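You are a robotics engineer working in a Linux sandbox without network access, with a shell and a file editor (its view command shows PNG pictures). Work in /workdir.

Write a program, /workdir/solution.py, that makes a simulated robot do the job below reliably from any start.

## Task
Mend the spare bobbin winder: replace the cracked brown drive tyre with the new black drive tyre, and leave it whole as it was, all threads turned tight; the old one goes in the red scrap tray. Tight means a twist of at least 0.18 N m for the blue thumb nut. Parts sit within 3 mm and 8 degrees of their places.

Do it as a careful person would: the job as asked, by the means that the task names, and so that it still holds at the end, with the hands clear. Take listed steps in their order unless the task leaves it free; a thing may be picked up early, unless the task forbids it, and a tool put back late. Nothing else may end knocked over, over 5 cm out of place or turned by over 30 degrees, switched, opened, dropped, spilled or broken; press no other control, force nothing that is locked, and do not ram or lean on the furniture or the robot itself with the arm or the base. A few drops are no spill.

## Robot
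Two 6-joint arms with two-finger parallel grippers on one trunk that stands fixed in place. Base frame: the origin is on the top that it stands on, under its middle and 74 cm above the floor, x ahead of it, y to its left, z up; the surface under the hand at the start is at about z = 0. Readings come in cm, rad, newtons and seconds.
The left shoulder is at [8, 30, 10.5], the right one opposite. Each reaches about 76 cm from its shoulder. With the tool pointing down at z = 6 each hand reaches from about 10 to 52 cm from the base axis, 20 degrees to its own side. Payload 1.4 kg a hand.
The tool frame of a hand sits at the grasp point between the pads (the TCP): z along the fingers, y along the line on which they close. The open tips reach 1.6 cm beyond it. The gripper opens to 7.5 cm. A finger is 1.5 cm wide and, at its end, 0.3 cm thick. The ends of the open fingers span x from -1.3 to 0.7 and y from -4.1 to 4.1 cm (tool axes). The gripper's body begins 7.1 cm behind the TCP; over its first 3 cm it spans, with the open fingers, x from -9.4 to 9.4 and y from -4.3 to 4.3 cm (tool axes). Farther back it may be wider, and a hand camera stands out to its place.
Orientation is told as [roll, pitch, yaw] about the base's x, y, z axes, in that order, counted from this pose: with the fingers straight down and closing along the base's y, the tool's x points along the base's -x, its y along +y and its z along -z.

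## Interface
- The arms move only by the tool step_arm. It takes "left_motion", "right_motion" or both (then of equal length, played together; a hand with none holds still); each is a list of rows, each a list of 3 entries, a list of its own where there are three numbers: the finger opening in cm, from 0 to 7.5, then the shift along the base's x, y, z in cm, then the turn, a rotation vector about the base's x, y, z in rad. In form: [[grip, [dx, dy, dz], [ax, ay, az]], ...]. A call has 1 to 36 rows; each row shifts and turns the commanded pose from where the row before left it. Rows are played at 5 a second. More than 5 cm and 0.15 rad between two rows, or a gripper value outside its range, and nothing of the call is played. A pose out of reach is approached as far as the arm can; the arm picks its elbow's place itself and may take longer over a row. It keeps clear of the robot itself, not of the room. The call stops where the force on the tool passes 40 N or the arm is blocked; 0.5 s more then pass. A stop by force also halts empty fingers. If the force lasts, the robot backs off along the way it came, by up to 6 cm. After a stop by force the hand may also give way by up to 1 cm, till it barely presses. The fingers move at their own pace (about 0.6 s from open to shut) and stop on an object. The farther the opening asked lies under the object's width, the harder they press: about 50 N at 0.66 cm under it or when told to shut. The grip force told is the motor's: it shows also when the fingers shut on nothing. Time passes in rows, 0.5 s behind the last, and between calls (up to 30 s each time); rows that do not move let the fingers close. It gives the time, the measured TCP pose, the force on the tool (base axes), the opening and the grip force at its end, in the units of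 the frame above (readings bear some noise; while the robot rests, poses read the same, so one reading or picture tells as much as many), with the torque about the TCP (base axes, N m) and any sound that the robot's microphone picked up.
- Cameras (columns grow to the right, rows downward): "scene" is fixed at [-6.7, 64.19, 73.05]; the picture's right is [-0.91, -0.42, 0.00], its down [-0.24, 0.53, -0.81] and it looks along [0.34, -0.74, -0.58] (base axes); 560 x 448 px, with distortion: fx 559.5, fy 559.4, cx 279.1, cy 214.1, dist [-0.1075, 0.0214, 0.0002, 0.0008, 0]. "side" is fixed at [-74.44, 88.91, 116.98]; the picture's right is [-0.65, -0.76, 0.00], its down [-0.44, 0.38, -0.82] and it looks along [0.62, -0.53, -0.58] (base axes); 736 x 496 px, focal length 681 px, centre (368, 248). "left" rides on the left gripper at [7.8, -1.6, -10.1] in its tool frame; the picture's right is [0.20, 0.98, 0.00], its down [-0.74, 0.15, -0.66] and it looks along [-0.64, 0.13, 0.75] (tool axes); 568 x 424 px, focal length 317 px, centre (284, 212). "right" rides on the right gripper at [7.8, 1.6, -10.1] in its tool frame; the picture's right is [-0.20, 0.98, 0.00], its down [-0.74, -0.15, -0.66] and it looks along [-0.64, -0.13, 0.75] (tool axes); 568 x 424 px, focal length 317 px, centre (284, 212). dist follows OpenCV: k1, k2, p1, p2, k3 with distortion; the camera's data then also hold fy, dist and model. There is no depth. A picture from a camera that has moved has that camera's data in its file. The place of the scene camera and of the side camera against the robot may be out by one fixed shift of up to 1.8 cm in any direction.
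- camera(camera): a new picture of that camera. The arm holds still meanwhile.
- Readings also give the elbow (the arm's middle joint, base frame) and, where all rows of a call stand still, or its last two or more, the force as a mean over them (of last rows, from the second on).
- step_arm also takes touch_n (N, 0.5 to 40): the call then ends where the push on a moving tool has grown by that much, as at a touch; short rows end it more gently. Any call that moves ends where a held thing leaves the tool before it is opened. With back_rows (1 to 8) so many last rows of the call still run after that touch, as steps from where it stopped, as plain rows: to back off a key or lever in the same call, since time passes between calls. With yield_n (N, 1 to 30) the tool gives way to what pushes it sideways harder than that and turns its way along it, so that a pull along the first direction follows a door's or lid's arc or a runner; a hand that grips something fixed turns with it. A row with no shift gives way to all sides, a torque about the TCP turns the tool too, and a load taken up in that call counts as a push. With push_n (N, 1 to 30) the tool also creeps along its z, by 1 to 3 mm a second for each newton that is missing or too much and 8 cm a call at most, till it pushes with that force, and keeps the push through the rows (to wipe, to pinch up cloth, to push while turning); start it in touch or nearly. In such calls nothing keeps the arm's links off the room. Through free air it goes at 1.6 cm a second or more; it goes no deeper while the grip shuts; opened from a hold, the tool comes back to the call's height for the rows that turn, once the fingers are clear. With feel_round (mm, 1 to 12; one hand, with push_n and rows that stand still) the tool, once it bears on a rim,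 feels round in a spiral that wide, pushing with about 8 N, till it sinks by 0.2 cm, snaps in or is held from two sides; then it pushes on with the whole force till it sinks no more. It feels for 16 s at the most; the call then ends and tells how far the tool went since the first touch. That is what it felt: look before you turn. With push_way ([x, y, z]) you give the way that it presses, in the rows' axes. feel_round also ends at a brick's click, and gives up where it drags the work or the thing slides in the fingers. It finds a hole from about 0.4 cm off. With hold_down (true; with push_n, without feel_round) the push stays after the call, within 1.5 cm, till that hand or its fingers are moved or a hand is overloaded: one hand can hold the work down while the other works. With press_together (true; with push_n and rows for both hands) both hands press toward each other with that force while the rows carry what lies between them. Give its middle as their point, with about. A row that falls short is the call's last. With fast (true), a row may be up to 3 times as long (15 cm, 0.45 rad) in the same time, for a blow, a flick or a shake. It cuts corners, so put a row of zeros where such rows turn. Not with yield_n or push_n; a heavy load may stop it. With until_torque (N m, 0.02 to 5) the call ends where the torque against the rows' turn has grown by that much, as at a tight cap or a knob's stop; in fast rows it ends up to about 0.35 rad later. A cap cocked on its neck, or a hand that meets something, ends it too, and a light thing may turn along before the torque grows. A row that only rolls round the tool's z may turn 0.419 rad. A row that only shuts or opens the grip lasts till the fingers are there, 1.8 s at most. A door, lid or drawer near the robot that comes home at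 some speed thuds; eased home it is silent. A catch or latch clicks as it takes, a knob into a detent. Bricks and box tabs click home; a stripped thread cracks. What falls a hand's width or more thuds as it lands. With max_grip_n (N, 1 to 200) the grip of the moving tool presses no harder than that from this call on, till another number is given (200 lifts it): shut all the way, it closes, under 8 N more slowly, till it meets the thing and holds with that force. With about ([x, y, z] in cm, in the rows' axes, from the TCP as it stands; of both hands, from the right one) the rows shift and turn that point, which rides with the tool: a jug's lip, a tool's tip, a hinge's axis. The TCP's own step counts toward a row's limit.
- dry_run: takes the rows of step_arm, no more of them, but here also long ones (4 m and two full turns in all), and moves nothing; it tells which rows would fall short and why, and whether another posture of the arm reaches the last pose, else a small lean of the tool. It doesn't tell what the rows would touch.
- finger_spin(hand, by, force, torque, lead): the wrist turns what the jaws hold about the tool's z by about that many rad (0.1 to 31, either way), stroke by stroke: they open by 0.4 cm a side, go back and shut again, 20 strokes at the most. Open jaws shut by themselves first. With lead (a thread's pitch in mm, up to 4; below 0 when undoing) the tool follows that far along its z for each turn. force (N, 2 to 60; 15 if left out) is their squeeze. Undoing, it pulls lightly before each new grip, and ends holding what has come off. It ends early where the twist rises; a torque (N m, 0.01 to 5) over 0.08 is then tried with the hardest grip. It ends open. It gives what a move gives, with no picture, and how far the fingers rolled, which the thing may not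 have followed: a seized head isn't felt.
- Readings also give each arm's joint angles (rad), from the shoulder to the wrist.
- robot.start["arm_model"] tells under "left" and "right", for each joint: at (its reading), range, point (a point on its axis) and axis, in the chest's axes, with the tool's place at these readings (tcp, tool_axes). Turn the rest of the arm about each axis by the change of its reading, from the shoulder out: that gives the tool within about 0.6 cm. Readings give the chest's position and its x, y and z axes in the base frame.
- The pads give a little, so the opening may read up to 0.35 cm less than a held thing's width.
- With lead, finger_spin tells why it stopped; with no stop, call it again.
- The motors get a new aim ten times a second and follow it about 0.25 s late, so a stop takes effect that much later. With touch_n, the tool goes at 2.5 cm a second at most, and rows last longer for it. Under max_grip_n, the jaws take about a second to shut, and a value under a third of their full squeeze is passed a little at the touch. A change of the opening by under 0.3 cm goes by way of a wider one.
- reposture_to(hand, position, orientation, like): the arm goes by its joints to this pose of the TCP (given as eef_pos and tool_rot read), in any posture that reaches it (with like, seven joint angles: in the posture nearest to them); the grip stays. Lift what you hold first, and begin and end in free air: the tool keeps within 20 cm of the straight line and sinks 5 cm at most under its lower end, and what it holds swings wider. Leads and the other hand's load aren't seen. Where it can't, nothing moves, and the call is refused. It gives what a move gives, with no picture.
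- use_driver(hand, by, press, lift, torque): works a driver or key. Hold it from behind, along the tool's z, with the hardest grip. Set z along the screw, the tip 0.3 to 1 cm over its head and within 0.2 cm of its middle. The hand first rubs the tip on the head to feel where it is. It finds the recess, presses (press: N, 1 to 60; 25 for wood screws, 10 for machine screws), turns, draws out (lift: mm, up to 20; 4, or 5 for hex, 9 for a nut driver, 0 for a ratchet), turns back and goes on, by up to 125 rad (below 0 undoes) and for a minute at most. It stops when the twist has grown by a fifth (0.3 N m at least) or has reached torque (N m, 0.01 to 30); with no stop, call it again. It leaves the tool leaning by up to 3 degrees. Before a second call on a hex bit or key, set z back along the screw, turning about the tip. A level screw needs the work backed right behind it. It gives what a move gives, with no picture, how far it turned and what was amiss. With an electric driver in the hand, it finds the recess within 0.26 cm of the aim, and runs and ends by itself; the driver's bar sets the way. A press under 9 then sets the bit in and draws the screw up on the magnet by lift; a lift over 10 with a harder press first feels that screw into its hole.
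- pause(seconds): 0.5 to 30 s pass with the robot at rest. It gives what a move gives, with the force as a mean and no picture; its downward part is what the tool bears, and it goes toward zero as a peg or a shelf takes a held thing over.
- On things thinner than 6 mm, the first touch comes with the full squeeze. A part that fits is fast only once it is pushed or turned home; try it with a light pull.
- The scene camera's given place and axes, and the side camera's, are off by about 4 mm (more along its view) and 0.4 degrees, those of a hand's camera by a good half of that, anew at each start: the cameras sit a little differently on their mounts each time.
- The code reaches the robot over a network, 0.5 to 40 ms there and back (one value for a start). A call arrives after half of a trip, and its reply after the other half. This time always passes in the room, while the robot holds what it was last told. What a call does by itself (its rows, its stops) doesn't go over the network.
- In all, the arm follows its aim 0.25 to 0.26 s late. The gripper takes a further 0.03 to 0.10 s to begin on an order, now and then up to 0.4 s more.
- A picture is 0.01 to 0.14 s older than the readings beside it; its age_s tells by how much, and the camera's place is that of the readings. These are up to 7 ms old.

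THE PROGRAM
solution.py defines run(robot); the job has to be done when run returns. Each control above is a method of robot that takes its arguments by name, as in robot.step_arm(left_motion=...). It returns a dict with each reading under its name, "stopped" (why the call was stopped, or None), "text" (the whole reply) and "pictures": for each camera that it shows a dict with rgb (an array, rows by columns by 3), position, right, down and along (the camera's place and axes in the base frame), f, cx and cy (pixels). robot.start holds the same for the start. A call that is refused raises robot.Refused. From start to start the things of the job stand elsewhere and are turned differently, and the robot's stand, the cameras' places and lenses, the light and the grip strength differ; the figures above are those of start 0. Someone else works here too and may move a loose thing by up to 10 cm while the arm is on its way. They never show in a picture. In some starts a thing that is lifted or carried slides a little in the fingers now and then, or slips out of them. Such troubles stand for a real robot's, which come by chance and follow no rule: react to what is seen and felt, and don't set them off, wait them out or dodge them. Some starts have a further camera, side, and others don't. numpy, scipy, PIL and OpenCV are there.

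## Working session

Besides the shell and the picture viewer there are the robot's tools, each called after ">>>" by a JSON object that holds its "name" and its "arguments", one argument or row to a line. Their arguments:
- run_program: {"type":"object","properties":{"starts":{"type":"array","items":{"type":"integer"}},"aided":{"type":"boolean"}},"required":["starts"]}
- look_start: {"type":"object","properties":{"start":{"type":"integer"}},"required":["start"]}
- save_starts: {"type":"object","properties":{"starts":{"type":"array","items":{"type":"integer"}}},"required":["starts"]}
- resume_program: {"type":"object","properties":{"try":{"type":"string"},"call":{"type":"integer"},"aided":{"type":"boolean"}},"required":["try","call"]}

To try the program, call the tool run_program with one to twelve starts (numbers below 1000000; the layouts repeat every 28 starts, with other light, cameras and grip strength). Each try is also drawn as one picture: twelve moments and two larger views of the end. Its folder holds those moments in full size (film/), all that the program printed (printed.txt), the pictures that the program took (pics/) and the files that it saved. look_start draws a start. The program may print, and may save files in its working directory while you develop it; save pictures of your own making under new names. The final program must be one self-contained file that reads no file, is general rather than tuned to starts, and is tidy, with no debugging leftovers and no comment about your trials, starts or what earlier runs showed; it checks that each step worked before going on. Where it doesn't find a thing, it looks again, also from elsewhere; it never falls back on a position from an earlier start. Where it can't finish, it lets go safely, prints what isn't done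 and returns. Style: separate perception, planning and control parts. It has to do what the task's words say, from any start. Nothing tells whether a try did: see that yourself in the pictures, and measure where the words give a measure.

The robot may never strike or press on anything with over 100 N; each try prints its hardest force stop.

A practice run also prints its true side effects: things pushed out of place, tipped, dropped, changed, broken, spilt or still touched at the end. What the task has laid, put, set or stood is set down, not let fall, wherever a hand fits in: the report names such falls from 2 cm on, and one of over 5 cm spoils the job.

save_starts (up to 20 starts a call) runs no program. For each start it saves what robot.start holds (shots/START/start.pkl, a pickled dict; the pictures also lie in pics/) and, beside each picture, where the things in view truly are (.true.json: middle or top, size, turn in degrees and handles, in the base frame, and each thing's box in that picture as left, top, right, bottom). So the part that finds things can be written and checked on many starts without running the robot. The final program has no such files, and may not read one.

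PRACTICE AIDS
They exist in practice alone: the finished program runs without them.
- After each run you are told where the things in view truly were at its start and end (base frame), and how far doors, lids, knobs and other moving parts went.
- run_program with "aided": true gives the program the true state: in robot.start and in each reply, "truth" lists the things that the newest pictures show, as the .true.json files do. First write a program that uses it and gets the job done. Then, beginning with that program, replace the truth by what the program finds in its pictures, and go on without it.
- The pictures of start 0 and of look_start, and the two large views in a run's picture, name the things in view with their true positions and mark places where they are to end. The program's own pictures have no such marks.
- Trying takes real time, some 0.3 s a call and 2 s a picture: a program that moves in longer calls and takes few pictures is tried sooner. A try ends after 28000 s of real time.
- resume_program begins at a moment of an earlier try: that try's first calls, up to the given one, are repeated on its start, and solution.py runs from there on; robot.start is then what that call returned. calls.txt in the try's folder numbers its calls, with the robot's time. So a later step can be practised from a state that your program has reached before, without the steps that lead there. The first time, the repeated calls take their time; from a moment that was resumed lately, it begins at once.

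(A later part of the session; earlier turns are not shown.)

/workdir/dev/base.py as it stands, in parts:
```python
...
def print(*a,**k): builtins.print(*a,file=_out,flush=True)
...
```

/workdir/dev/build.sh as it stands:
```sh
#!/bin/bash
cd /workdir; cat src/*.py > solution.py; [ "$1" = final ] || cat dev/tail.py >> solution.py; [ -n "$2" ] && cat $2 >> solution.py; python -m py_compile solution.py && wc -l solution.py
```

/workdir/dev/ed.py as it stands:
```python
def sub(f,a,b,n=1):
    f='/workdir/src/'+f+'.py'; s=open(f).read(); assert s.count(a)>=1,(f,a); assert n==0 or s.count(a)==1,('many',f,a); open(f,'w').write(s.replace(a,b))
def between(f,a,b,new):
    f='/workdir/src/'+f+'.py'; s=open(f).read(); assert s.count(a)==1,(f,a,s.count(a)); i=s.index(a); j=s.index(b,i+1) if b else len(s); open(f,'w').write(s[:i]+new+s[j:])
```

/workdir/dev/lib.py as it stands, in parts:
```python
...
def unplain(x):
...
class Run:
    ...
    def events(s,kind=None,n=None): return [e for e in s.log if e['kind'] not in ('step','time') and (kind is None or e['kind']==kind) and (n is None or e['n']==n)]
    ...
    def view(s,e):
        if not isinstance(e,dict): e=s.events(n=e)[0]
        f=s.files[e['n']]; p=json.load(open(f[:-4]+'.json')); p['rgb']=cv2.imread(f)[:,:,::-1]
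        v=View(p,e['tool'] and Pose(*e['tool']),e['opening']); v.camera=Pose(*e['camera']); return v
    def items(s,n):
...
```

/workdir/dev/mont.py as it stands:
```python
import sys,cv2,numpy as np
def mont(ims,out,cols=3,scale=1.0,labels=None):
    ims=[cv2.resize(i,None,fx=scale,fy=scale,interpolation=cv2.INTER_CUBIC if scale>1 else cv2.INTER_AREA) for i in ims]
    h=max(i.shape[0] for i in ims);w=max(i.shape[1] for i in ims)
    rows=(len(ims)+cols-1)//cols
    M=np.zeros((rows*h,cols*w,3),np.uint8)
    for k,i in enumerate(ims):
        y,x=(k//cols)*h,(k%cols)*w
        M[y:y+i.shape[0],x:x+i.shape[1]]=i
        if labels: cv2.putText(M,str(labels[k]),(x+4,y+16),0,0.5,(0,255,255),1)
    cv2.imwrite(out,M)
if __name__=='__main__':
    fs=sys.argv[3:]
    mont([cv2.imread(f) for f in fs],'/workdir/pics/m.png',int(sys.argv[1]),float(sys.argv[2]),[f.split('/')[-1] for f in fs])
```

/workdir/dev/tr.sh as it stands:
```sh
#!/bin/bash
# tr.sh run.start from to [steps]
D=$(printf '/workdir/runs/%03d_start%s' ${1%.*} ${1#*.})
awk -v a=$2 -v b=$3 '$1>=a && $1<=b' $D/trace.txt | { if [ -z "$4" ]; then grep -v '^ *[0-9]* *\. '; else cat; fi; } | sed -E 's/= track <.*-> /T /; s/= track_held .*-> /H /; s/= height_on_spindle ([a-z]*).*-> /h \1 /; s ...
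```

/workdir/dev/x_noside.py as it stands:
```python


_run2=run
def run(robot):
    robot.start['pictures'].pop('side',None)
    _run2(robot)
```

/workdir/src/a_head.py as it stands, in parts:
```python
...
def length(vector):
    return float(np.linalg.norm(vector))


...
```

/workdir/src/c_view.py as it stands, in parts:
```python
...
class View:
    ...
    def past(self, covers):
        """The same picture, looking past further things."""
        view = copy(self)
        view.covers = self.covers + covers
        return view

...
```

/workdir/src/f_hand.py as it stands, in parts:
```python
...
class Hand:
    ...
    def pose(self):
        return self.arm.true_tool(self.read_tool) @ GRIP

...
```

>>> {"name": "run_program", "arguments": {
  "starts": [120,130,48,126,141,143,150,155,157,162],
  "aided": true
}}

```text
start 120: the program ran to its end; ended at 21 s after 25 calls; force stops 0; side effects: none; picture: runs/014_start120/film.png
truly, at the start (base frame, cm): spare winder body middle [25.3, 8.9, 5.6], turned -101.0 degrees; black drive tyre middle [14.2, -12.3, 1.8], turned -125.0 degrees; clamp plate middle [25.8, 11.0, 7.3], turned -101.0 degrees; brass collar middle [25.8, 11.0, 8.5], turned -101.0 degrees; blue thumb nut middle [25.8, 11.0, 9.9], turned -101.0 degrees; cracked brown drive tyre middle [25.8, 11.0, 6.0], turned -101.0 degrees; scrap tray top [33.1, -14.2, 1.6], turned -94.0 degrees; tension knob middle [37.2, 28.6, 2.2], turned -90.0 degrees; tension knob middle [43.4, 28.6, 2.2], turned -90.0 degrees; red cone spring middle [37.2, 35.0, 2.9], turned -90.0 degrees; yellow cone spring middle [43.4, 35.0, 2.9], turned -90.0 degrees; tension knob middle [31.0, 28.6, 2.2], turned -90.0 degrees; green cone spring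 middle [31.0, 35.0, 2.9], turned -90.0 degrees; black release collar middle [37.2, 41.4, 2.4], turned -90.0 degrees; black release collar middle [43.4, 41.4, 2.4], turned -90.0 degrees; black release collar middle [31.0, 41.4, 2.4], turned -90.0 degrees
truly, at the end (base frame, cm): spare winder body middle [25.3, 8.9, 5.6], turned -101.0 degrees; black drive tyre middle [14.2, -12.3, 1.8], turned -125.0 degrees; clamp plate middle [25.8, 11.0, 7.3], turned -101.0 degrees; brass collar middle [25.8, 11.0, 8.5], turned -101.0 degrees; blue thumb nut middle [25.8, 11.0, 9.9], turned -101.0 degrees; cracked brown drive tyre middle [25.8, 11.0, 6.0], turned -101.0 degrees; scrap tray top [33.1, -14.2, 1.6], turned -94.0 degrees; red scrap tray middle [33.1, -14.2, 2.3], turned -94.0 degrees; tension knob middle [31.0, 28.6, 2.2], turned -90.0 degrees; winder repair kit board middle [27.4, -2.8, 0.6], turned -94.0 degrees; tension knob middle [37.2, 28.6, 2.2], turned -90.0 degrees; tension unit base middle [22.2, 34.4, 4.5], turned -90.0 degrees; green cone spring middle [31.0, 35.0, 2.9], turned -90.0 degrees; tension knob middle [43.4, 28.6, 2.2], turned -90.0 degrees; red cone spring middle [37.2, 35.0, 2.9], turned -90.0 degrees; bobbin winder leaflet middle [58.0, -4.6, 13.3], turned -95.0 degrees
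~^^^^^^^^^^^^^^^^^^^^^^^^^^^^^^^^^^^^^^^^^^^^^^^^^^^^^^^^^^^^^^
  File "solution.py", line 194, in hides
    half, way = self.half - self.rounding + margin, eye - points
                ~~~~~~~~~~~~~~~~~~~~~~~~~~^~~~~~~~
ValueError: operands could not be broadcast together with shapes (3,) (1318,) 

calls 25 clock 21 real 32

start 130: the program ran to its end; ended at 22 s after 25 calls; force stops 0; side effects: none; picture: runs/014_start130/film.png
truly, at the start (base frame, cm): spare winder body middle [37.2, 4.5, 5.6], turned -131.0 degrees; black drive tyre middle [25.5, -13.4, 1.8], turned 0.0 degrees; clamp plate middle [38.7, 6.1, 7.3], turned -131.0 degrees; blue thumb nut middle [38.7, 6.1, 9.9], turned -131.0 degrees; cracked brown drive tyre middle [38.7, 6.1, 6.0], turned -131.0 degrees; scrap tray top [37.3, -13.4, 1.6], turned 109.0 degrees; red cone spring middle [42.2, 30.0, 2.9], turned -90.0 degrees; green cone spring middle [36.0, 30.0, 2.9], turned -90.0 degrees; tension knob middle [42.2, 23.6, 2.2], turned -90.0 degrees; black release collar middle [42.2, 36.4, 2.4], turned -90.0 degrees; tension knob middle [36.0, 23.6, 2.2], turned -90.0 degrees; black release collar middle [36.0, 36.4, 2.4], turned -90.0 degrees; yellow cone spring middle [48.4, 30.0, 2.9], turned -90.0 degrees; tension knob middle [48.4, 23.6, 2.2], turned -90.0 degrees; black release collar middle [48.4, 36.4, 2.4], turned -90.0 degrees; tension unit kit board middle [36.0, 39.6, 1.3], turned -90.0 degrees
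truly, at the end (base frame, cm): spare winder body middle [37.2, 4.5, 5.6], turned -131.0 degrees; black drive tyre middle [25.5, -13.4, 1.8], turned 0.0 degrees; clamp plate middle [38.7, 6.1, 7.3], turned -131.0 degrees; brass collar middle [38.7, 6.1, 8.5], turned -131.0 degrees; blue thumb nut middle [38.7, 6.1, 9.9], turned -131.0 degrees; cracked brown drive tyre middle [38.7, 6.1, 6.0], turned -131.0 degrees; scrap tray top [37.3, -13.4, 1.6], turned 109.0 degrees; red scrap tray middle [37.3, -13.4, 2.3], turned 109.0 degrees; winder repair kit board middle [34.8, -5.8, 0.6], turned -90.0 degrees; tension knob middle [36.0, 23.6, 2.2], turned -90.0 degrees; tension knob middle [42.2, 23.6, 2.2], turned -90.0 degrees; tension knob middle [48.4, 23.6, 2.2], turned -90.0 degrees; green cone spring middle [36.0, 30.0, 2.9], turned -90.0 degrees; red cone spring middle [42.2, 30.0, 2.9], turned -90.0 degrees; tension unit base middle [27.2, 29.4, 4.5], turned -90.0 degrees; yellow cone spring middle [48.4, 30.0, 2.9], turned -90.0 degrees
~^^^^^^^^^^^^^^^^^^^^^^^^^^^^^^^^^^^^^^^^^^^^^^^^^^^^^^^^^^^^^^
  File "solution.py", line 194, in hides
    half, way = self.half - self.rounding + margin, eye - points
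                ~~~~~~~~~~~~~~~~~~~~~~~~~~^~~~~~~~
ValueError: operands could not be broadcast together with shapes (3,) (1284,) 

calls 25 clock 22 real 35

start 48: the program ran to its end; ended at 21 s after 25 calls; force stops 0; side effects: none; picture: runs/014_start48/film.png
truly, at the start (base frame, cm): spare winder body middle [32.9, 9.7, 5.6], turned -93.0 degrees; black drive tyre middle [18.9, 12.9, 1.5], turned 71.0 degrees; clamp plate middle [33.0, 11.9, 7.3], turned -93.0 degrees; blue thumb nut middle [33.0, 11.9, 9.9], turned -93.0 degrees; cracked brown drive tyre middle [33.0, 11.9, 6.0], turned -93.0 degrees; scrap tray top [23.8, -9.7, 1.6], turned -60.0 degrees; tension knob middle [42.2, 28.6, 2.2], turned -90.0 degrees; tension knob middle [36.0, 28.6, 2.2], turned -90.0 degrees; red cone spring middle [42.2, 35.0, 2.9], turned -90.0 degrees; green cone spring middle [36.0, 35.0, 2.9], turned -90.0 degrees; tension knob middle [48.4, 28.6, 2.2], turned -90.0 degrees; yellow cone spring middle [48.4, 35.0, 2.9], turned -90.0 degrees; black release collar middle [42.2, 41.4, 2.4], turned -90.0 degrees; black release collar middle [36.0, 41.4, 2.4], turned -90.0 degrees; tension unit base middle [27.2, 34.4, 4.5], turned -90.0 degrees; black release collar middle [48.4, 41.4, 2.4], turned -90.0 degrees
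truly, at the end (base frame, cm): spare winder body middle [32.9, 9.7, 5.6], turned -93.0 degrees; black drive tyre middle [18.9, 12.9, 1.5], turned 71.0 degrees; clamp plate middle [33.0, 11.9, 7.3], turned -93.0 degrees; brass collar middle [33.0, 11.9, 8.5], turned -93.0 degrees; blue thumb nut middle [33.0, 11.9, 9.9], turned -93.0 degrees; cracked brown drive tyre middle [33.0, 11.9, 6.0], turned -93.0 degrees; scrap tray top [23.8, -9.7, 1.6], turned -60.0 degrees; tension knob middle [36.0, 28.6, 2.2], turned -90.0 degrees; winder repair kit board middle [35.6, -0.2, 0.6], turned -90.0 degrees; tension knob middle [42.2, 28.6, 2.2], turned -90.0 degrees; tension unit base middle [27.2, 34.4, 4.5], turned -90.0 degrees; green cone spring middle [36.0, 35.0, 2.9], turned -90.0 degrees; tension knob middle [48.4, 28.6, 2.2], turned -90.0 degrees; red cone spring middle [42.2, 35.0, 2.9], turned -90.0 degrees; red scrap tray middle [23.8, -9.7, 2.3], turned -60.0 degrees; yellow cone spring middle [48.4, 35.0, 2.9], turned -90.0 degrees
~^^^^^^^^^^^^^^^^^^^^^^^^^^^^^^^^^^^^^^^^^^^^^^^^^^^^^^^^^^^^^^
  File "solution.py", line 194, in hides
    half, way = self.half - self.rounding + margin, eye - points
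                ~~~~~~~~~~~~~~~~~~~~~~~~~~^~~~~~~~
ValueError: operands could not be broadcast together with shapes (3,) (1301,) 

calls 25 clock 21 real 31

start 126: the program ran to its end; ended at 23 s after 25 calls; force stops 0; side effects: none; picture: runs/014_start126/film.png
truly, at the start (base frame, cm): spare winder body middle [24.8, 3.8, 5.6], turned -59.0 degrees; black drive tyre middle [11.7, 5.7, 1.6], turned 113.0 degrees; clamp plate middle [23.6, 5.7, 7.3], turned -59.0 degrees; brass collar middle [23.6, 5.7, 8.5], turned -59.0 degrees; blue thumb nut middle [23.6, 5.7, 9.9], turned -59.0 degrees; cracked brown drive tyre middle [23.6, 5.7, 6.0], turned -59.0 degrees; scrap tray top [37.1, -14.6, 1.6], turned -83.0 degrees; tension knob middle [37.2, 28.6, 2.2], turned -90.0 degrees; tension knob middle [43.4, 28.6, 2.2], turned -90.0 degrees; red cone spring middle [37.2, 35.0, 2.9], turned -90.0 degrees; yellow cone spring middle [43.4, 35.0, 2.9], turned -90.0 degrees; tension knob middle [31.0, 28.6, 2.2], turned -90.0 degrees; green cone spring middle [31.0, 35.0, 2.9], turned -90.0 degrees; black release collar middle [37.2, 41.4, 2.4], turned -90.0 degrees; black release collar middle [43.4, 41.4, 2.4], turned -90.0 degrees; black release collar middle [31.0, 41.4, 2.4], turned -90.0 degrees
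truly, at the end (base frame, cm): spare winder body middle [24.8, 3.8, 5.6], turned -59.0 degrees; black drive tyre middle [11.7, 5.7, 1.6], turned 113.0 degrees; clamp plate middle [23.6, 5.7, 7.3], turned -59.0 degrees; brass collar middle [23.6, 5.7, 8.5], turned -59.0 degrees; blue thumb nut middle [23.6, 5.7, 9.9], turned -59.0 degrees; cracked brown drive tyre middle [23.6, 5.7, 6.0], turned -59.0 degrees; scrap tray top [37.1, -14.6, 1.6], turned -83.0 degrees; red scrap tray middle [37.1, -14.6, 2.3], turned -83.0 degrees; winder repair kit board middle [29.4, -4.4, 0.6], turned -83.0 degrees; tension knob middle [31.0, 28.6, 2.2], turned -90.0 degrees; bobbin winder leaflet middle [60.0, -8.5, 13.3], turned -92.0 degrees; tension knob middle [37.2, 28.6, 2.2], turned -90.0 degrees; tension unit base middle [22.2, 34.4, 4.5], turned -90.0 degrees; green cone spring middle [31.0, 35.0, 2.9], turned -90.0 degrees; tension knob middle [43.4, 28.6, 2.2], turned -90.0 degrees; red cone spring middle [37.2, 35.0, 2.9], turned -90.0 degrees
~^^^^^^^^^^^^^^^^^^^^^^^^^^^^^^^^^^^^^^^^^^^^^^^^^^^^^^^^^^^^^^
  File "solution.py", line 194, in hides
    half, way = self.half - self.rounding + margin, eye - points
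                ~~~~~~~~~~~~~~~~~~~~~~~~~~^~~~~~~~
ValueError: operands could not be broadcast together with shapes (3,) (1289,) 

calls 25 clock 23 real 34

start 141: the program ran to its end; ended at 22 s after 25 calls; force stops 0; side effects: none; picture: runs/014_start141/film.png
truly, at the start (base frame, cm): spare winder body middle [24.8, 7.4, 5.6], turned -79.0 degrees; black drive tyre middle [23.9, -11.2, 1.8], turned 165.0 degrees; clamp plate middle [24.4, 9.5, 7.3], turned -79.0 degrees; blue thumb nut middle [24.4, 9.5, 9.9], turned -79.0 degrees; cracked brown drive tyre middle [24.4, 9.5, 6.0], turned -79.0 degrees; scrap tray top [34.9, -12.6, 1.6], turned -90.0 degrees; tension knob middle [37.2, 28.6, 2.2], turned -90.0 degrees; tension knob middle [43.4, 28.6, 2.2], turned -90.0 degrees; red cone spring middle [37.2, 35.0, 2.9], turned -90.0 degrees; yellow cone spring middle [43.4, 35.0, 2.9], turned -90.0 degrees; tension knob middle [31.0, 28.6, 2.2], turned -90.0 degrees; green cone spring middle [31.0, 35.0, 2.9], turned -90.0 degrees; black release collar middle [37.2, 41.4, 2.4], turned -90.0 degrees; black release collar middle [43.4, 41.4, 2.4], turned -90.0 degrees; black release collar middle [31.0, 41.4, 2.4], turned -90.0 degrees; tension unit base middle [22.2, 34.4, 4.5], turned -90.0 degrees
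truly, at the end (base frame, cm): spare winder body middle [24.8, 7.4, 5.6], turned -79.0 degrees; black drive tyre middle [23.9, -11.2, 1.8], turned 165.0 degrees; clamp plate middle [24.4, 9.5, 7.3], turned -79.0 degrees; brass collar middle [24.4, 9.5, 8.5], turned -79.0 degrees; blue thumb nut middle [24.4, 9.5, 9.9], turned -79.0 degrees; cracked brown drive tyre middle [24.4, 9.5, 6.0], turned -79.0 degrees; scrap tray top [34.9, -12.6, 1.6], turned -90.0 degrees; winder repair kit board middle [28.3, -1.6, 0.6], turned -90.0 degrees; red scrap tray middle [34.9, -12.6, 2.3], turned -90.0 degrees; tension knob middle [31.0, 28.6, 2.2], turned -90.0 degrees; tension knob middle [37.2, 28.6, 2.2], turned -90.0 degrees; tension unit base middle [22.2, 34.4, 4.5], turned -90.0 degrees; green cone spring middle [31.0, 35.0, 2.9], turned -90.0 degrees; bobbin winder leaflet middle [55.6, -4.6, 13.3], turned -89.0 degrees; tension knob middle [43.4, 28.6, 2.2], turned -90.0 degrees; red cone spring middle [37.2, 35.0, 2.9], turned -90.0 degrees
~^^^^^^^^^^^^^^^^^^^^^^^^^^^^^^^^^^^^^^^^^^^^^^^^^^^^^^^^^^^^^^
  File "solution.py", line 194, in hides
    half, way = self.half - self.rounding + margin, eye - points
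                ~~~~~~~~~~~~~~~~~~~~~~~~~~^~~~~~~~
ValueError: operands could not be broadcast together with shapes (3,) (1286,) 

calls 25 clock 22 real 33

start 143: the program ran to its end; ended at 23 s after 25 calls; force stops 0; side effects: none; picture: runs/014_start143/film.png
truly, at the start (base frame, cm): spare winder body middle [21.8, 3.5, 5.6], turned -69.0 degrees; black drive tyre middle [27.2, -11.2, 1.8], turned -106.0 degrees; clamp plate middle [21.0, 5.6, 7.3], turned -69.0 degrees; blue thumb nut middle [21.0, 5.6, 9.9], turned -69.0 degrees; cracked brown drive tyre middle [21.0, 5.6, 6.0], turned -69.0 degrees; scrap tray top [37.2, -16.7, 1.6], turned -88.0 degrees; red cone spring middle [42.2, 30.0, 2.9], turned -90.0 degrees; green cone spring middle [36.0, 30.0, 2.9], turned -90.0 degrees; tension knob middle [42.2, 23.6, 2.2], turned -90.0 degrees; tension knob middle [36.0, 23.6, 2.2], turned -90.0 degrees; black release collar middle [42.2, 36.4, 2.4], turned -90.0 degrees; black release collar middle [36.0, 36.4, 2.4], turned -90.0 degrees; yellow cone spring middle [48.4, 30.0, 2.9], turned -90.0 degrees; tension knob middle [48.4, 23.6, 2.2], turned -90.0 degrees; black release collar middle [48.4, 36.4, 2.4], turned -90.0 degrees; tension unit base middle [27.2, 29.4, 4.5], turned -90.0 degrees
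truly, at the end (base frame, cm): spare winder body middle [21.8, 3.5, 5.6], turned -69.0 degrees; black drive tyre middle [27.2, -11.2, 1.8], turned -106.0 degrees; clamp plate middle [21.0, 5.6, 7.3], turned -69.0 degrees; brass collar middle [21.0, 5.6, 8.5], turned -69.0 degrees; blue thumb nut middle [21.0, 5.6, 9.9], turned -69.0 degrees; cracked brown drive tyre middle [21.0, 5.6, 6.0], turned -69.0 degrees; scrap tray top [37.2, -16.7, 1.6], turned -88.0 degrees; red scrap tray middle [37.2, -16.7, 2.3], turned -88.0 degrees; winder repair kit board middle [30.3, -6.0, 0.6], turned -88.0 degrees; tension unit base middle [27.2, 29.4, 4.5], turned -90.0 degrees; tension knob middle [36.0, 23.6, 2.2], turned -90.0 degrees; green cone spring middle [36.0, 30.0, 2.9], turned -90.0 degrees; tension knob middle [42.2, 23.6, 2.2], turned -90.0 degrees; bobbin winder leaflet middle [61.9, -5.6, 13.3], turned -92.0 degrees; red cone spring middle [42.2, 30.0, 2.9], turned -90.0 degrees; black release collar middle [36.0, 36.4, 2.4], turned -90.0 degrees
~^^^^^^^^^^^^^^^^^^^^^^^^^^^^^^^^^^^^^^^^^^^^^^^^^^^^^^^^^^^^^^
  File "solution.py", line 194, in hides
    half, way = self.half - self.rounding + margin, eye - points
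                ~~~~~~~~~~~~~~~~~~~~~~~~~~^~~~~~~~
ValueError: operands could not be broadcast together with shapes (3,) (1317,) 

calls 25 clock 23 real 37

start 150: the program ran to its end; ended at 22 s after 25 calls; force stops 0; side effects: none; picture: runs/014_start150/film.png
truly, at the start (base frame, cm): spare winder body middle [36.4, 5.3, 5.6], turned -129.0 degrees; black drive tyre middle [21.7, 9.8, 1.8], turned -156.0 degrees; clamp plate middle [37.8, 7.0, 7.3], turned -129.0 degrees; blue thumb nut middle [37.8, 7.0, 9.9], turned -129.0 degrees; cracked brown drive tyre middle [37.8, 7.0, 6.0], turned -129.0 degrees; scrap tray top [32.2, -10.4, 1.6], turned 174.0 degrees; red cone spring middle [42.2, 30.0, 2.9], turned -90.0 degrees; green cone spring middle [36.0, 30.0, 2.9], turned -90.0 degrees; tension knob middle [42.2, 23.6, 2.2], turned -90.0 degrees; tension knob middle [36.0, 23.6, 2.2], turned -90.0 degrees; black release collar middle [42.2, 36.4, 2.4], turned -90.0 degrees; black release collar middle [36.0, 36.4, 2.4], turned -90.0 degrees; yellow cone spring middle [48.4, 30.0, 2.9], turned -90.0 degrees; tension knob middle [48.4, 23.6, 2.2], turned -90.0 degrees; black release collar middle [48.4, 36.4, 2.4], turned -90.0 degrees; tension unit base middle [27.2, 29.4, 4.5], turned -90.0 degrees
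truly, at the end (base frame, cm): spare winder body middle [36.4, 5.3, 5.6], turned -129.0 degrees; black drive tyre middle [21.7, 9.8, 1.8], turned -156.0 degrees; clamp plate middle [37.8, 7.0, 7.3], turned -129.0 degrees; brass collar middle [37.8, 7.0, 8.5], turned -129.0 degrees; blue thumb nut middle [37.8, 7.0, 9.9], turned -129.0 degrees; cracked brown drive tyre middle [37.8, 7.0, 6.0], turned -129.0 degrees; scrap tray top [32.2, -10.4, 1.6], turned 174.0 degrees; winder repair kit board middle [36.6, -4.8, 0.6], turned -90.0 degrees; tension knob middle [36.0, 23.6, 2.2], turned -90.0 degrees; red scrap tray middle [32.2, -10.4, 2.3], turned 174.0 degrees; tension knob middle [42.2, 23.6, 2.2], turned -90.0 degrees; tension knob middle [48.4, 23.6, 2.2], turned -90.0 degrees; green cone spring middle [36.0, 30.0, 2.9], turned -90.0 degrees; tension unit base middle [27.2, 29.4, 4.5], turned -90.0 degrees; red cone spring middle [42.2, 30.0, 2.9], turned -90.0 degrees; yellow cone spring middle [48.4, 30.0, 2.9], turned -90.0 degrees
~^^^^^^^^^^^^^^^^^^^^^^^^^^^^^^^^^^^^^^^^^^^^^^^^^^^^^^^^^^^^^^
  File "solution.py", line 194, in hides
    half, way = self.half - self.rounding + margin, eye - points
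                ~~~~~~~~~~~~~~~~~~~~~~~~~~^~~~~~~~
ValueError: operands could not be broadcast together with shapes (3,) (1251,) 

calls 25 clock 22 real 32

start 155: the program ran to its end; ended at 23 s after 25 calls; force stops 0; side effects: none; picture: runs/014_start155/film.png
truly, at the start (base frame, cm): spare winder body middle [26.2, -4.1, 5.6], turned -80.0 degrees; black drive tyre middle [16.4, -19.6, 1.8], turned 82.0 degrees; clamp plate middle [25.9, -1.9, 7.3], turned -80.0 degrees; blue thumb nut middle [25.9, -1.9, 9.9], turned -80.0 degrees; cracked brown drive tyre middle [25.9, -1.9, 6.0], turned -80.0 degrees; scrap tray top [35.6, -26.2, 1.6], turned -88.0 degrees; black release collar middle [37.2, 26.4, 2.4], turned -90.0 degrees; tension disc middle [37.2, 32.8, 2.3], turned -90.0 degrees; black release collar middle [43.4, 26.4, 2.4], turned -90.0 degrees; tension disc middle [43.4, 32.8, 2.3], turned -90.0 degrees; red scrap tray middle [35.6, -26.2, 2.3], turned -88.0 degrees; black release collar middle [31.0, 26.4, 2.4], turned -90.0 degrees; tension disc middle [31.0, 32.8, 2.3], turned -90.0 degrees; red cone spring middle [37.2, 20.0, 2.9], turned -90.0 degrees; tension disc middle [37.2, 39.2, 2.3], turned -90.0 degrees; yellow cone spring middle [43.4, 20.0, 2.9], turned -90.0 degrees
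truly, at the end (base frame, cm): spare winder body middle [26.2, -4.1, 5.6], turned -80.0 degrees; black drive tyre middle [16.4, -19.6, 1.8], turned 82.0 degrees; clamp plate middle [25.9, -1.9, 7.3], turned -80.0 degrees; brass collar middle [25.9, -1.9, 8.5], turned -80.0 degrees; blue thumb nut middle [25.9, -1.9, 9.9], turned -80.0 degrees; cracked brown drive tyre middle [25.9, -1.9, 6.0], turned -80.0 degrees; scrap tray top [35.6, -26.2, 1.6], turned -88.0 degrees; black release collar middle [37.2, 26.4, 2.4], turned -90.0 degrees; tension disc middle [37.2, 32.8, 2.3], turned -90.0 degrees; black release collar middle [43.4, 26.4, 2.4], turned -90.0 degrees; tension disc middle [43.4, 32.8, 2.3], turned -90.0 degrees; black release collar middle [31.0, 26.4, 2.4], turned -90.0 degrees; tension disc middle [31.0, 32.8, 2.3], turned -90.0 degrees; red cone spring middle [37.2, 20.0, 2.9], turned -90.0 degrees; tension disc middle [37.2, 39.2, 2.3], turned -90.0 degrees; yellow cone spring middle [43.4, 20.0, 2.9], turned -90.0 degrees
~^^^^^^^^^^^^^^^^^^^^^^^^^^^^^^^^^^^^^^^^^^^^^^^^^^^^^^^^^^^^^^
  File "solution.py", line 194, in hides
    half, way = self.half - self.rounding + margin, eye - points
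                ~~~~~~~~~~~~~~~~~~~~~~~~~~^~~~~~~~
ValueError: operands could not be broadcast together with shapes (3,) (1217,) 

calls 25 clock 23 real 38

start 157: the program ran to its end; ended at 23 s after 25 calls; force stops 0; side effects: none; picture: runs/014_start157/film.png
truly, at the start (base frame, cm): spare winder body middle [29.3, 0.5, 5.6], turned -47.0 degrees; black drive tyre middle [11.3, 2.0, 1.3], turned -120.0 degrees; clamp plate middle [27.8, 2.1, 7.3], turned -47.0 degrees; brass collar middle [27.8, 2.1, 8.5], turned -47.0 degrees; blue thumb nut middle [27.8, 2.1, 9.9], turned -47.0 degrees; cracked brown drive tyre middle [27.8, 2.1, 6.0], turned -47.0 degrees; scrap tray top [36.8, -20.6, 1.6], turned -87.0 degrees; black release collar middle [37.2, 31.4, 2.4], turned -90.0 degrees; black release collar middle [43.4, 31.4, 2.4], turned -90.0 degrees; red cone spring middle [37.2, 25.0, 2.9], turned -90.0 degrees; yellow cone spring middle [43.4, 25.0, 2.9], turned -90.0 degrees; tension disc middle [37.2, 37.8, 2.3], turned -90.0 degrees; black release collar middle [31.0, 31.4, 2.4], turned -90.0 degrees; tension disc middle [43.4, 37.8, 2.3], turned -90.0 degrees; green cone spring middle [31.0, 25.0, 2.9], turned -90.0 degrees; red scrap tray middle [36.8, -20.6, 2.3], turned -87.0 degrees
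truly, at the end (base frame, cm): spare winder body middle [29.3, 0.5, 5.6], turned -47.0 degrees; black drive tyre middle [11.3, 2.0, 1.3], turned -120.0 degrees; clamp plate middle [27.8, 2.1, 7.3], turned -47.0 degrees; brass collar middle [27.8, 2.1, 8.5], turned -47.0 degrees; blue thumb nut middle [27.8, 2.1, 9.9], turned -47.0 degrees; cracked brown drive tyre middle [27.8, 2.1, 6.0], turned -47.0 degrees; scrap tray top [36.8, -20.6, 1.6], turned -87.0 degrees; red scrap tray middle [36.8, -20.6, 2.3], turned -87.0 degrees; winder repair kit board middle [29.7, -10.0, 0.6], turned -87.0 degrees; tension knob middle [31.0, 18.6, 2.2], turned -90.0 degrees; tension knob middle [37.2, 18.6, 2.2], turned -90.0 degrees; tension unit base middle [22.2, 24.4, 4.5], turned -90.0 degrees; green cone spring middle [31.0, 25.0, 2.9], turned -90.0 degrees; bobbin winder leaflet middle [59.2, -12.5, 13.3], turned -93.0 degrees; tension knob middle [43.4, 18.6, 2.2], turned -90.0 degrees; red cone spring middle [37.2, 25.0, 2.9], turned -90.0 degrees
~^^^^^^^^^^^^^^^^^^^^^^^^^^^^^^^^^^^^^^^^^^^^^^^^^^^^^^^^^^^^^^
  File "solution.py", line 194, in hides
    half, way = self.half - self.rounding + margin, eye - points
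                ~~~~~~~~~~~~~~~~~~~~~~~~~~^~~~~~~~
ValueError: operands could not be broadcast together with shapes (3,) (1272,) 

calls 25 clock 23 real 36

start 162: the program ran to its end; ended at 21 s after 25 calls; force stops 0; side effects: none; picture: runs/014_start162/film.png
truly, at the start (base frame, cm): spare winder body middle [39.3, 3.7, 5.6], turned -43.0 degrees; black drive tyre middle [21.4, 0.8, 1.8], turned -100.0 degrees; clamp plate middle [37.7, 5.2, 7.3], turned -43.0 degrees; blue thumb nut middle [37.7, 5.2, 9.9], turned -43.0 degrees; cracked brown drive tyre middle [37.7, 5.2, 6.0], turned -43.0 degrees; scrap tray top [42.2, -15.6, 1.6], turned -92.0 degrees; tension knob middle [42.2, 28.6, 2.2], turned -90.0 degrees; tension knob middle [36.0, 28.6, 2.2], turned -90.0 degrees; red cone spring middle [42.2, 35.0, 2.9], turned -90.0 degrees; green cone spring middle [36.0, 35.0, 2.9], turned -90.0 degrees; tension knob middle [48.4, 28.6, 2.2], turned -90.0 degrees; yellow cone spring middle [48.4, 35.0, 2.9], turned -90.0 degrees; black release collar middle [42.2, 41.4, 2.4], turned -90.0 degrees; black release collar middle [36.0, 41.4, 2.4], turned -90.0 degrees; tension unit base middle [27.2, 34.4, 4.5], turned -90.0 degrees; black release collar middle [48.4, 41.4, 2.4], turned -90.0 degrees
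truly, at the end (base frame, cm): spare winder body middle [39.3, 3.7, 5.6], turned -43.0 degrees; black drive tyre middle [21.4, 0.8, 1.8], turned -100.0 degrees; clamp plate middle [37.7, 5.2, 7.3], turned -43.0 degrees; brass collar middle [37.7, 5.2, 8.5], turned -43.0 degrees; blue thumb nut middle [37.7, 5.2, 9.9], turned -43.0 degrees; cracked brown drive tyre middle [37.7, 5.2, 6.0], turned -43.0 degrees; scrap tray top [42.2, -15.6, 1.6], turned -92.0 degrees; red scrap tray middle [42.2, -15.6, 2.3], turned -92.0 degrees; winder repair kit board middle [36.0, -4.4, 0.6], turned -92.0 degrees; tension knob middle [36.0, 28.6, 2.2], turned -90.0 degrees; tension knob middle [42.2, 28.6, 2.2], turned -90.0 degrees; tension knob middle [48.4, 28.6, 2.2], turned -90.0 degrees; bobbin winder leaflet middle [65.0, -8.7, 13.3], turned -87.0 degrees; green cone spring middle [36.0, 35.0, 2.9], turned -90.0 degrees; red cone spring middle [42.2, 35.0, 2.9], turned -90.0 degrees; tension unit base middle [27.2, 34.4, 4.5], turned -90.0 degrees
~^^^^^^^^^^^^^^^^^^^^^^^^^^^^^^^^^^^^^^^^^^^^^^^^^^^^^^^^^^^^^^
  File "solution.py", line 194, in hides
    half, way = self.half - self.rounding + margin, eye - points
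                ~~~~~~~~~~~~~~~~~~~~~~~~~~^~~~~~~~
ValueError: operands could not be broadcast together with shapes (3,) (1258,) 

calls 25 clock 21 real 35
```

```bash
cd /workdir && python - <<'E'
exec(open('dev/ed.py').read())
sub('b_shapes','half, way = self.half - self.rounding + margin, eye - points','half, way = self.half - self.rounding + np.reshape(margin, (-1, 1)), eye - points')
E
cat > dev/t_replay.py <<'E'
exec(open('/workdir/dev/lib.py').read())
# replay logged perception calls, compare
for nm in sys.argv[1:]:
    r=Run(nm); D={}
    for e in r.events():
        k=e['kind']
        if k not in('track','acquire_winder','track_held','height_on_spindle','spot_tray','lies_in_tray'): continue
        a,old=unplain(e['args']),unplain(e['result']); v=r.view(e); n={'track':4,'acquire_winder':2,'spot_tray':0}.get(k,9)
        if len(a)>n: v=v.past([tuple(c) for c in a[n]])
        new=globals()[k](v,*a[:n])
        d=(length(new.pose.p-old.pose.p),new.quality-old.quality) if isinstance(new,Fit) else (abs(new[0]-old[0]),new[1]-old[1]) if k[0]=='h' else (float(new!=old),0) if k[0]=='l' else (length(new.p-old.p) if new and old else float(bool(new)!=bool(old)),0)
        D.setdefault(k,[]).append(d)
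    print(nm,{k:(len(v),np.abs(v).max(0).round(2).tolist()) for k,v in D.items()})
E
python dev/t_replay.py 12.101 12.94; python -m pyflakes <(cat src/*.py) 2>&1 | head
```

```text
12.101 {'acquire_winder': (2, [0.0, 0.0]), 'spot_tray': (2, [0.0, 0.0]), 'track': (79, [0.0, 0.0]), 'height_on_spindle': (32, [0.0, 0.0]), 'track_held': (37, [0.0, 0.0]), 'lies_in_tray': (1, [0.0, 0.0])}
12.94 {'acquire_winder': (8, [0.0, 0.0]), 'spot_tray': (2, [0.0, 0.0]), 'track': (107, [0.0, 0.0]), 'height_on_spindle': (48, [0.0, 0.0]), 'track_held': (42, [0.0, 0.0]), 'lies_in_tray': (1, [0.0, 0.0])}
python3.13: No module named pyflakes
```

```bash
cd /workdir && dev/build.sh dev dev/x_noside.py
```

```text
2019 solution.py
```

>>> {"name": "run_program", "arguments": {
  "starts": [120,130,48],
  "aided": true
}}

```text
start 120: the program ran to its end; ended at 366 s after 206 calls; force stops 0; side effects: none; picture: runs/015_start120/film.png
truly, at the start (base frame, cm): spare winder body middle [25.3, 8.9, 5.6], turned -101.0 degrees; black drive tyre middle [14.2, -12.3, 1.8], turned -125.0 degrees; clamp plate middle [25.8, 11.0, 7.3], turned -101.0 degrees; brass collar middle [25.8, 11.0, 8.5], turned -101.0 degrees; blue thumb nut middle [25.8, 11.0, 9.9], turned -101.0 degrees; cracked brown drive tyre middle [25.8, 11.0, 6.0], turned -101.0 degrees; scrap tray top [33.1, -14.2, 1.6], turned -94.0 degrees; tension knob middle [37.2, 28.6, 2.2], turned -90.0 degrees; tension knob middle [43.4, 28.6, 2.2], turned -90.0 degrees; red cone spring middle [37.2, 35.0, 2.9], turned -90.0 degrees; yellow cone spring middle [43.4, 35.0, 2.9], turned -90.0 degrees; tension knob middle [31.0, 28.6, 2.2], turned -90.0 degrees; green cone spring middle [31.0, 35.0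, 2.9], turned -90.0 degrees; black release collar middle [37.2, 41.4, 2.4], turned -90.0 degrees; black release collar middle [43.4, 41.4, 2.4], turned -90.0 degrees; black release collar middle [31.0, 41.4, 2.4], turned -90.0 degrees
truly, at the end (base frame, cm): spare winder body middle [25.3, 8.9, 5.6], turned -101.0 degrees; black drive tyre middle [14.2, -12.3, 1.8], turned -125.0 degrees; clamp plate middle [26.8, 7.0, 5.5], turned 123.0 degrees; brass collar middle [21.5, -3.8, 1.8], turned -132.0 degrees; blue thumb nut middle [36.9, 11.6, 2.0], turned 132.0 degrees; cracked brown drive tyre middle [25.7, 11.0, 6.0], turned -110.0 degrees; scrap tray top [33.1, -14.2, 1.6], turned -94.0 degrees; tension knob middle [37.2, 28.6, 2.2], turned -90.0 degrees; tension knob middle [43.4, 28.6, 2.2], turned -90.0 degrees; red cone spring middle [37.2, 35.0, 2.9], turned -90.0 degrees; yellow cone spring middle [43.4, 35.0, 2.9], turned -90.0 degrees; tension knob middle [31.0, 28.6, 2.2], turned -90.0 degrees; green cone spring middle [31.0, 35.0, 2.9], turned -90.0 degrees; black release collar middle [37.2, 41.4, 2.4], turned -90.0 degrees; black release collar middle [43.4, 41.4, 2.4], turned -90.0 degrees; black release collar middle [31.0, 41.4, 2.4], turned -90.0 degrees
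take off the clamp plate: the fingers didn't close on the clamp plate
take off the clamp plate: the right hand can't get at the clamp plate
take off the clamp plate: the right hand can't get at the clamp plate
take off the clamp plate: the right hand can't get at the clamp plate
take off the clamp plate: the right hand can't get at the clamp plate
take off the clamp plate: the right hand can't get at the clamp plate
Not done: take off the clamp plate; lay the old tyre in the scrap tray; fit the new black tyre; fit the clamp plate; fit the brass collar; do up the thumb nut
calls 206 clock 366 real 610

start 130: the program ran to its end; ended at 674 s after 484 calls; force stops 0; side effects: none; picture: runs/015_start130/film.png
truly, at the start (base frame, cm): spare winder body middle [37.2, 4.5, 5.6], turned -131.0 degrees; black drive tyre middle [25.5, -13.4, 1.8], turned 0.0 degrees; clamp plate middle [38.7, 6.1, 7.3], turned -131.0 degrees; blue thumb nut middle [38.7, 6.1, 9.9], turned -131.0 degrees; cracked brown drive tyre middle [38.7, 6.1, 6.0], turned -131.0 degrees; scrap tray top [37.3, -13.4, 1.6], turned 109.0 degrees; red cone spring middle [42.2, 30.0, 2.9], turned -90.0 degrees; green cone spring middle [36.0, 30.0, 2.9], turned -90.0 degrees; tension knob middle [42.2, 23.6, 2.2], turned -90.0 degrees; black release collar middle [42.2, 36.4, 2.4], turned -90.0 degrees; tension knob middle [36.0, 23.6, 2.2], turned -90.0 degrees; black release collar middle [36.0, 36.4, 2.4], turned -90.0 degrees; yellow cone spring middle [48.4, 30.0, 2.9], turned -90.0 degrees; tension knob middle [48.4, 23.6, 2.2], turned -90.0 degrees; black release collar middle [48.4, 36.4, 2.4], turned -90.0 degrees; tension unit kit board middle [36.0, 39.6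, 1.3], turned -90.0 degrees
truly, at the end (base frame, cm): spare winder body middle [37.2, 4.5, 5.6], turned -132.0 degrees; black drive tyre middle [38.7, 6.1, 6.0], turned 29.0 degrees; clamp plate middle [38.7, 6.1, 7.3], turned -134.0 degrees; brass collar middle [38.7, 6.1, 8.5], turned -134.0 degrees; blue thumb nut middle [38.7, 6.1, 9.9], turned -77.0 degrees; cracked brown drive tyre middle [37.6, -13.5, 2.2], turned -131.0 degrees; scrap tray top [37.3, -13.4, 1.6], turned 109.0 degrees; red cone spring middle [42.2, 30.0, 2.9], turned -90.0 degrees; green cone spring middle [36.0, 30.0, 2.9], turned -90.0 degrees; black release collar middle [42.2, 36.4, 2.4], turned -90.0 degrees; black release collar middle [36.0, 36.4, 2.4], turned -90.0 degrees; yellow cone spring middle [48.4, 30.0, 2.9], turned -90.0 degrees; tension knob middle [48.4, 23.6, 2.2], turned -90.0 degrees; black release collar middle [48.4, 36.4, 2.4], turned -90.0 degrees; tension unit base middle [27.2, 29.4, 4.5], turned -90.0 degrees; tension unit kit board middle [36.0, 39.6, 1.3], turned -90.0 degrees
The winder is mended.
calls 484 clock 674 real 1264

start 48: the program ran to its end; ended at 641 s after 469 calls; force stops 0; side effects: none; picture: runs/015_start48/film.png
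truly, at the start (base frame, cm): spare winder body middle [32.9, 9.7, 5.6], turned -93.0 degrees; black drive tyre middle [18.9, 12.9, 1.5], turned 71.0 degrees; clamp plate middle [33.0, 11.9, 7.3], turned -93.0 degrees; blue thumb nut middle [33.0, 11.9, 9.9], turned -93.0 degrees; cracked brown drive tyre middle [33.0, 11.9, 6.0], turned -93.0 degrees; scrap tray top [23.8, -9.7, 1.6], turned -60.0 degrees; tension knob middle [42.2, 28.6, 2.2], turned -90.0 degrees; tension knob middle [36.0, 28.6, 2.2], turned -90.0 degrees; red cone spring middle [42.2, 35.0, 2.9], turned -90.0 degrees; green cone spring middle [36.0, 35.0, 2.9], turned -90.0 degrees; tension knob middle [48.4, 28.6, 2.2], turned -90.0 degrees; yellow cone spring middle [48.4, 35.0, 2.9], turned -90.0 degrees; black release collar middle [42.2, 41.4, 2.4], turned -90.0 degrees; black release collar middle [36.0, 41.4, 2.4], turned -90.0 degrees; tension unit base middle [27.2, 34.4, 4.5], turned -90.0 degrees; black release collar middle [48.4, 41.4, 2.4], turned -90.0 degrees
truly, at the end (base frame, cm): spare winder body middle [32.9, 9.7, 5.6], turned -93.0 degrees; black drive tyre middle [33.0, 11.9, 6.0], turned -83.0 degrees; clamp plate middle [33.1, 11.9, 7.3], turned -16.0 degrees; brass collar middle [33.0, 11.9, 8.5], turned -97.0 degrees; blue thumb nut middle [33.0, 11.9, 9.9], turned -116.0 degrees; cracked brown drive tyre middle [24.2, -10.3, 2.2], turned -175.0 degrees; scrap tray top [24.0, -9.8, 1.6], turned -60.0 degrees; tension knob middle [42.2, 28.6, 2.2], turned -90.0 degrees; tension knob middle [36.0, 28.6, 2.2], turned -90.0 degrees; red cone spring middle [42.2, 35.0, 2.9], turned -90.0 degrees; green cone spring middle [36.0, 35.0, 2.9], turned -90.0 degrees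; tension knob middle [48.4, 28.6, 2.2], turned -90.0 degrees; yellow cone spring middle [48.4, 35.0, 2.9], turned -90.0 degrees; black release collar middle [42.2, 41.4, 2.4], turned -90.0 degrees; black release collar middle [36.0, 41.4, 2.4], turned -90.0 degrees; tension unit base middle [27.2, 34.4, 4.5], turned -90.0 degrees
The winder is mended.
calls 469 clock 641 real 1210
```

```bash
cd /workdir && grep -n SETBACK runs/015*/trace.txt | cut -c1-150; n=$(grep SETBACK runs/015_start120/trace.txt | head -1 | awk '{print $1}'); W=210 dev/tr.sh 15.120 $((n-11)) $((n+4)) s; dev/tr.sh 15.120 $((n+5)) $((n+18))
```

```text
runs/015_start120/trace.txt:356: 165       ! SETBACK in close_on: the fingers didn't close on the clamp plate
runs/015_start120/trace.txt:373: 170     ! SETBACK in measure: the clamp plate isn't on the spindle
runs/015_start120/trace.txt:415: 192       ! SETBACK in hover_over: the right hand can't get at the clamp plate
runs/015_start120/trace.txt:433: 196       ! SETBACK in hover_over: the right hand can't get at the clamp plate
runs/015_start120/trace.txt:450: 199       ! SETBACK in hover_over: the right hand can't get at the clamp plate
runs/015_start120/trace.txt:467: 202       ! SETBACK in hover_over: the right hand can't get at the clamp plate
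runs/015_start120/trace.txt:484: 205       ! SETBACK in hover_over: the right hand can't get at the clamp plate
 154 . L 1r g3.0 d[.00,.00,.00] r[.00,.00,.00] -> [21.38,-3.74,3.80] [-.05,-.21,-1.13] F[1, 0, 1] T[.01,.00,.00] w2.98/0 
 154 TRUE co[21.5,-3.8,1.8]y-132.0t0
 155 . L 3r g3.0 d[.13,-.26,5.26] r[-.02,-.01,.00] -> [21.46,-3.80,8.17] [-.04,-.21,-1.13] F[0, 1, 0] T[-.03,.00,-.03] w2.98/0 
 155 < attempt True
 155 > attempt take off the clamp plate plate
 155 > lay_aside plate
 155 > fetch plate L
 155 > take_off plate
 155 > reach_round plate -.77
 155 > hover -.77
 155 > travel L <25.88,10.91,12.70 y-.77>
 156 . L 16r g7.5 d[4.14,15.31,5.30] r[.00,-.01,.37] -> [25.54,11.11,14.28] [-.04,-.23,-.76] F[1, -1, 0] T[-.02,.02,.00] w7.48/0 
 157 T <25.89,11.00,1.36 y-1.79 a-.001,.001>q.67n488
 158 . L 3r g3.8 d[-.01,.03,-4.94] r[.01,.02,.00] -> [25.72,11.32,9.95] [-.04,-.22,-.75] F[-1, -1, 2] T[.01,.07,.02] w4.98/0 
 159 T <25.81,10.96,1.06 y-1.79 a.004,-.006>q.69n489
 160 . L 1r g3.8 d[-.10,-.08,-1.21] r[.01,-.00,.01] -> [25.58,11.35,8.55] [-.04,-.21,-.75] F[1, 0, 1] T[.02,.00,.02] w3.76/0 
 161 T <25.73,10.81,1.30 y-1.79 a-.000,.001>q.72n462
 162 . L 1r g3.8 d[-.02,-.39,1.24] r[-.02,-.02,-.01] -> [25.41,11.20,8.81] [-.04,-.21,-.76] F[0, 0, -1] T[.00,-.05,-.04] w3.76/0 
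 163 T <25.70,10.77,1.23 y-1.79 a.001,.003>q.72n465
 163 > close_on L plate <25.71,10.79,6.60 y-1.79> 30.00
 164 . L 1r g.0 d[.00,.00,.00] r[.00,.00,.00] {'max_grip_n': 30.0} -> [25.40,11.14,9.06] [-.04,-.22,-.76] F[-1, 1, -1] T[-.05,-.05,.02] w.76/43 
 165 . L 1r g4.4 d[.00,.00,.00] r[.00,.00,.00] -> [25.42,11.14,9.06] [-.04,-.22,-.76] F[0, 1, 0] T[-.02,-.03,.01] w4.36/0 
 165 ! SETBACK in close_on: the fingers didn't close on the clamp plate
 165 > recover plate
 165 > find_winder 
 165 > sight_winder L [25.71,10.79,1.20]
 165 > look_at [25.71,10.79,7.20] 7.00 L
 167 . L 6r g7.5 d[-.90,.64,6.45] r[.01,.03,-.02] -> [24.77,11.55,15.45] [-.05,-.20,-.77] F[1, 0, -1] T[-.02,-.01,.01] w7.46/0 
 168 = spot_winder -> ([25.24,5.99,1.20],[26.36,10.21,1.20])
 168 = acquire_winder [25.24,5.99,1.20] -> <24.85,6.53,1.26 y1.36 a-.053,.003>q.35n522 [.8s]
 168 = acquire_winder [26.36,10.21,1.20] -> <25.78,10.80,1.23 y-1.80 a-.005,.004>q.67n506 [.7s]
 168 = acquire_winder [25.71,10.79,1.20] -> <25.78,10.80,1.23 y-1.80 a-.005,.004>q.67n506 [.7s]
 168 < sight_winder True
 168 > hover -.77
 168 > travel L <25.70,10.86,12.70 y-.77>
 169 . L 3r g7.5 d[.81,-.26,-1.46] r[-.01,-.03,.02] -> [25.38,11.21,14.26] [-.04,-.23,-.76] F[2, -2, 1] T[-.01,.03,-.02] w7.46/0 
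 169 > measure plate
 170 T <25.79,10.98,1.12 y-1.79 a-.000,-.003>q.66n492
 170 h plate (5.77,.00)
 170 ! SETBACK in measure: the clamp plate isn't on the spindle
 170 > lay_aside plate
 170 > fetch plate L
 170 > find_part plate
 170 > look_at [25.79,10.95,1.20] 13.50
 173 = spot_part plate 4.35 -> ()
 173 = spot_part plate 1.20 -> ((.71,[48.60,.60,1.20]),(.50,[46.20,-14.70,1.20]),(.40,[47.10,-4.80,1.20]))
 173 > look_at [48.60,.60,1.20] 9.00
 176 = spot_part plate 1.20 -> ((.53,[50.10,2.70,1.20]),(.34,[48.60,-2.70,1.20]))
 176 = acquire_part plate [48.60,.60,1.20] 5.00 -> None [1.8s]
 177 > fixed_view scene
 178 = spot_part plate 4.35 -> ()
 178 = spot_part plate 1.20 -> ((.77,[35.40,-.00,1.20]),(.45,[46.20,5.70,1.20]),(.44,[45.30,20.10,1.20]))
 178 > look_at [35.40,-.00,1.20] 9.00
 181 = spot_part plate 1.20 -> ()
 181 = acquire_part plate [35.40,-.00,1.20] 5.00 -> None [.9s]
 181 > look_at [18.00,14.00,1.20] 13.50
```

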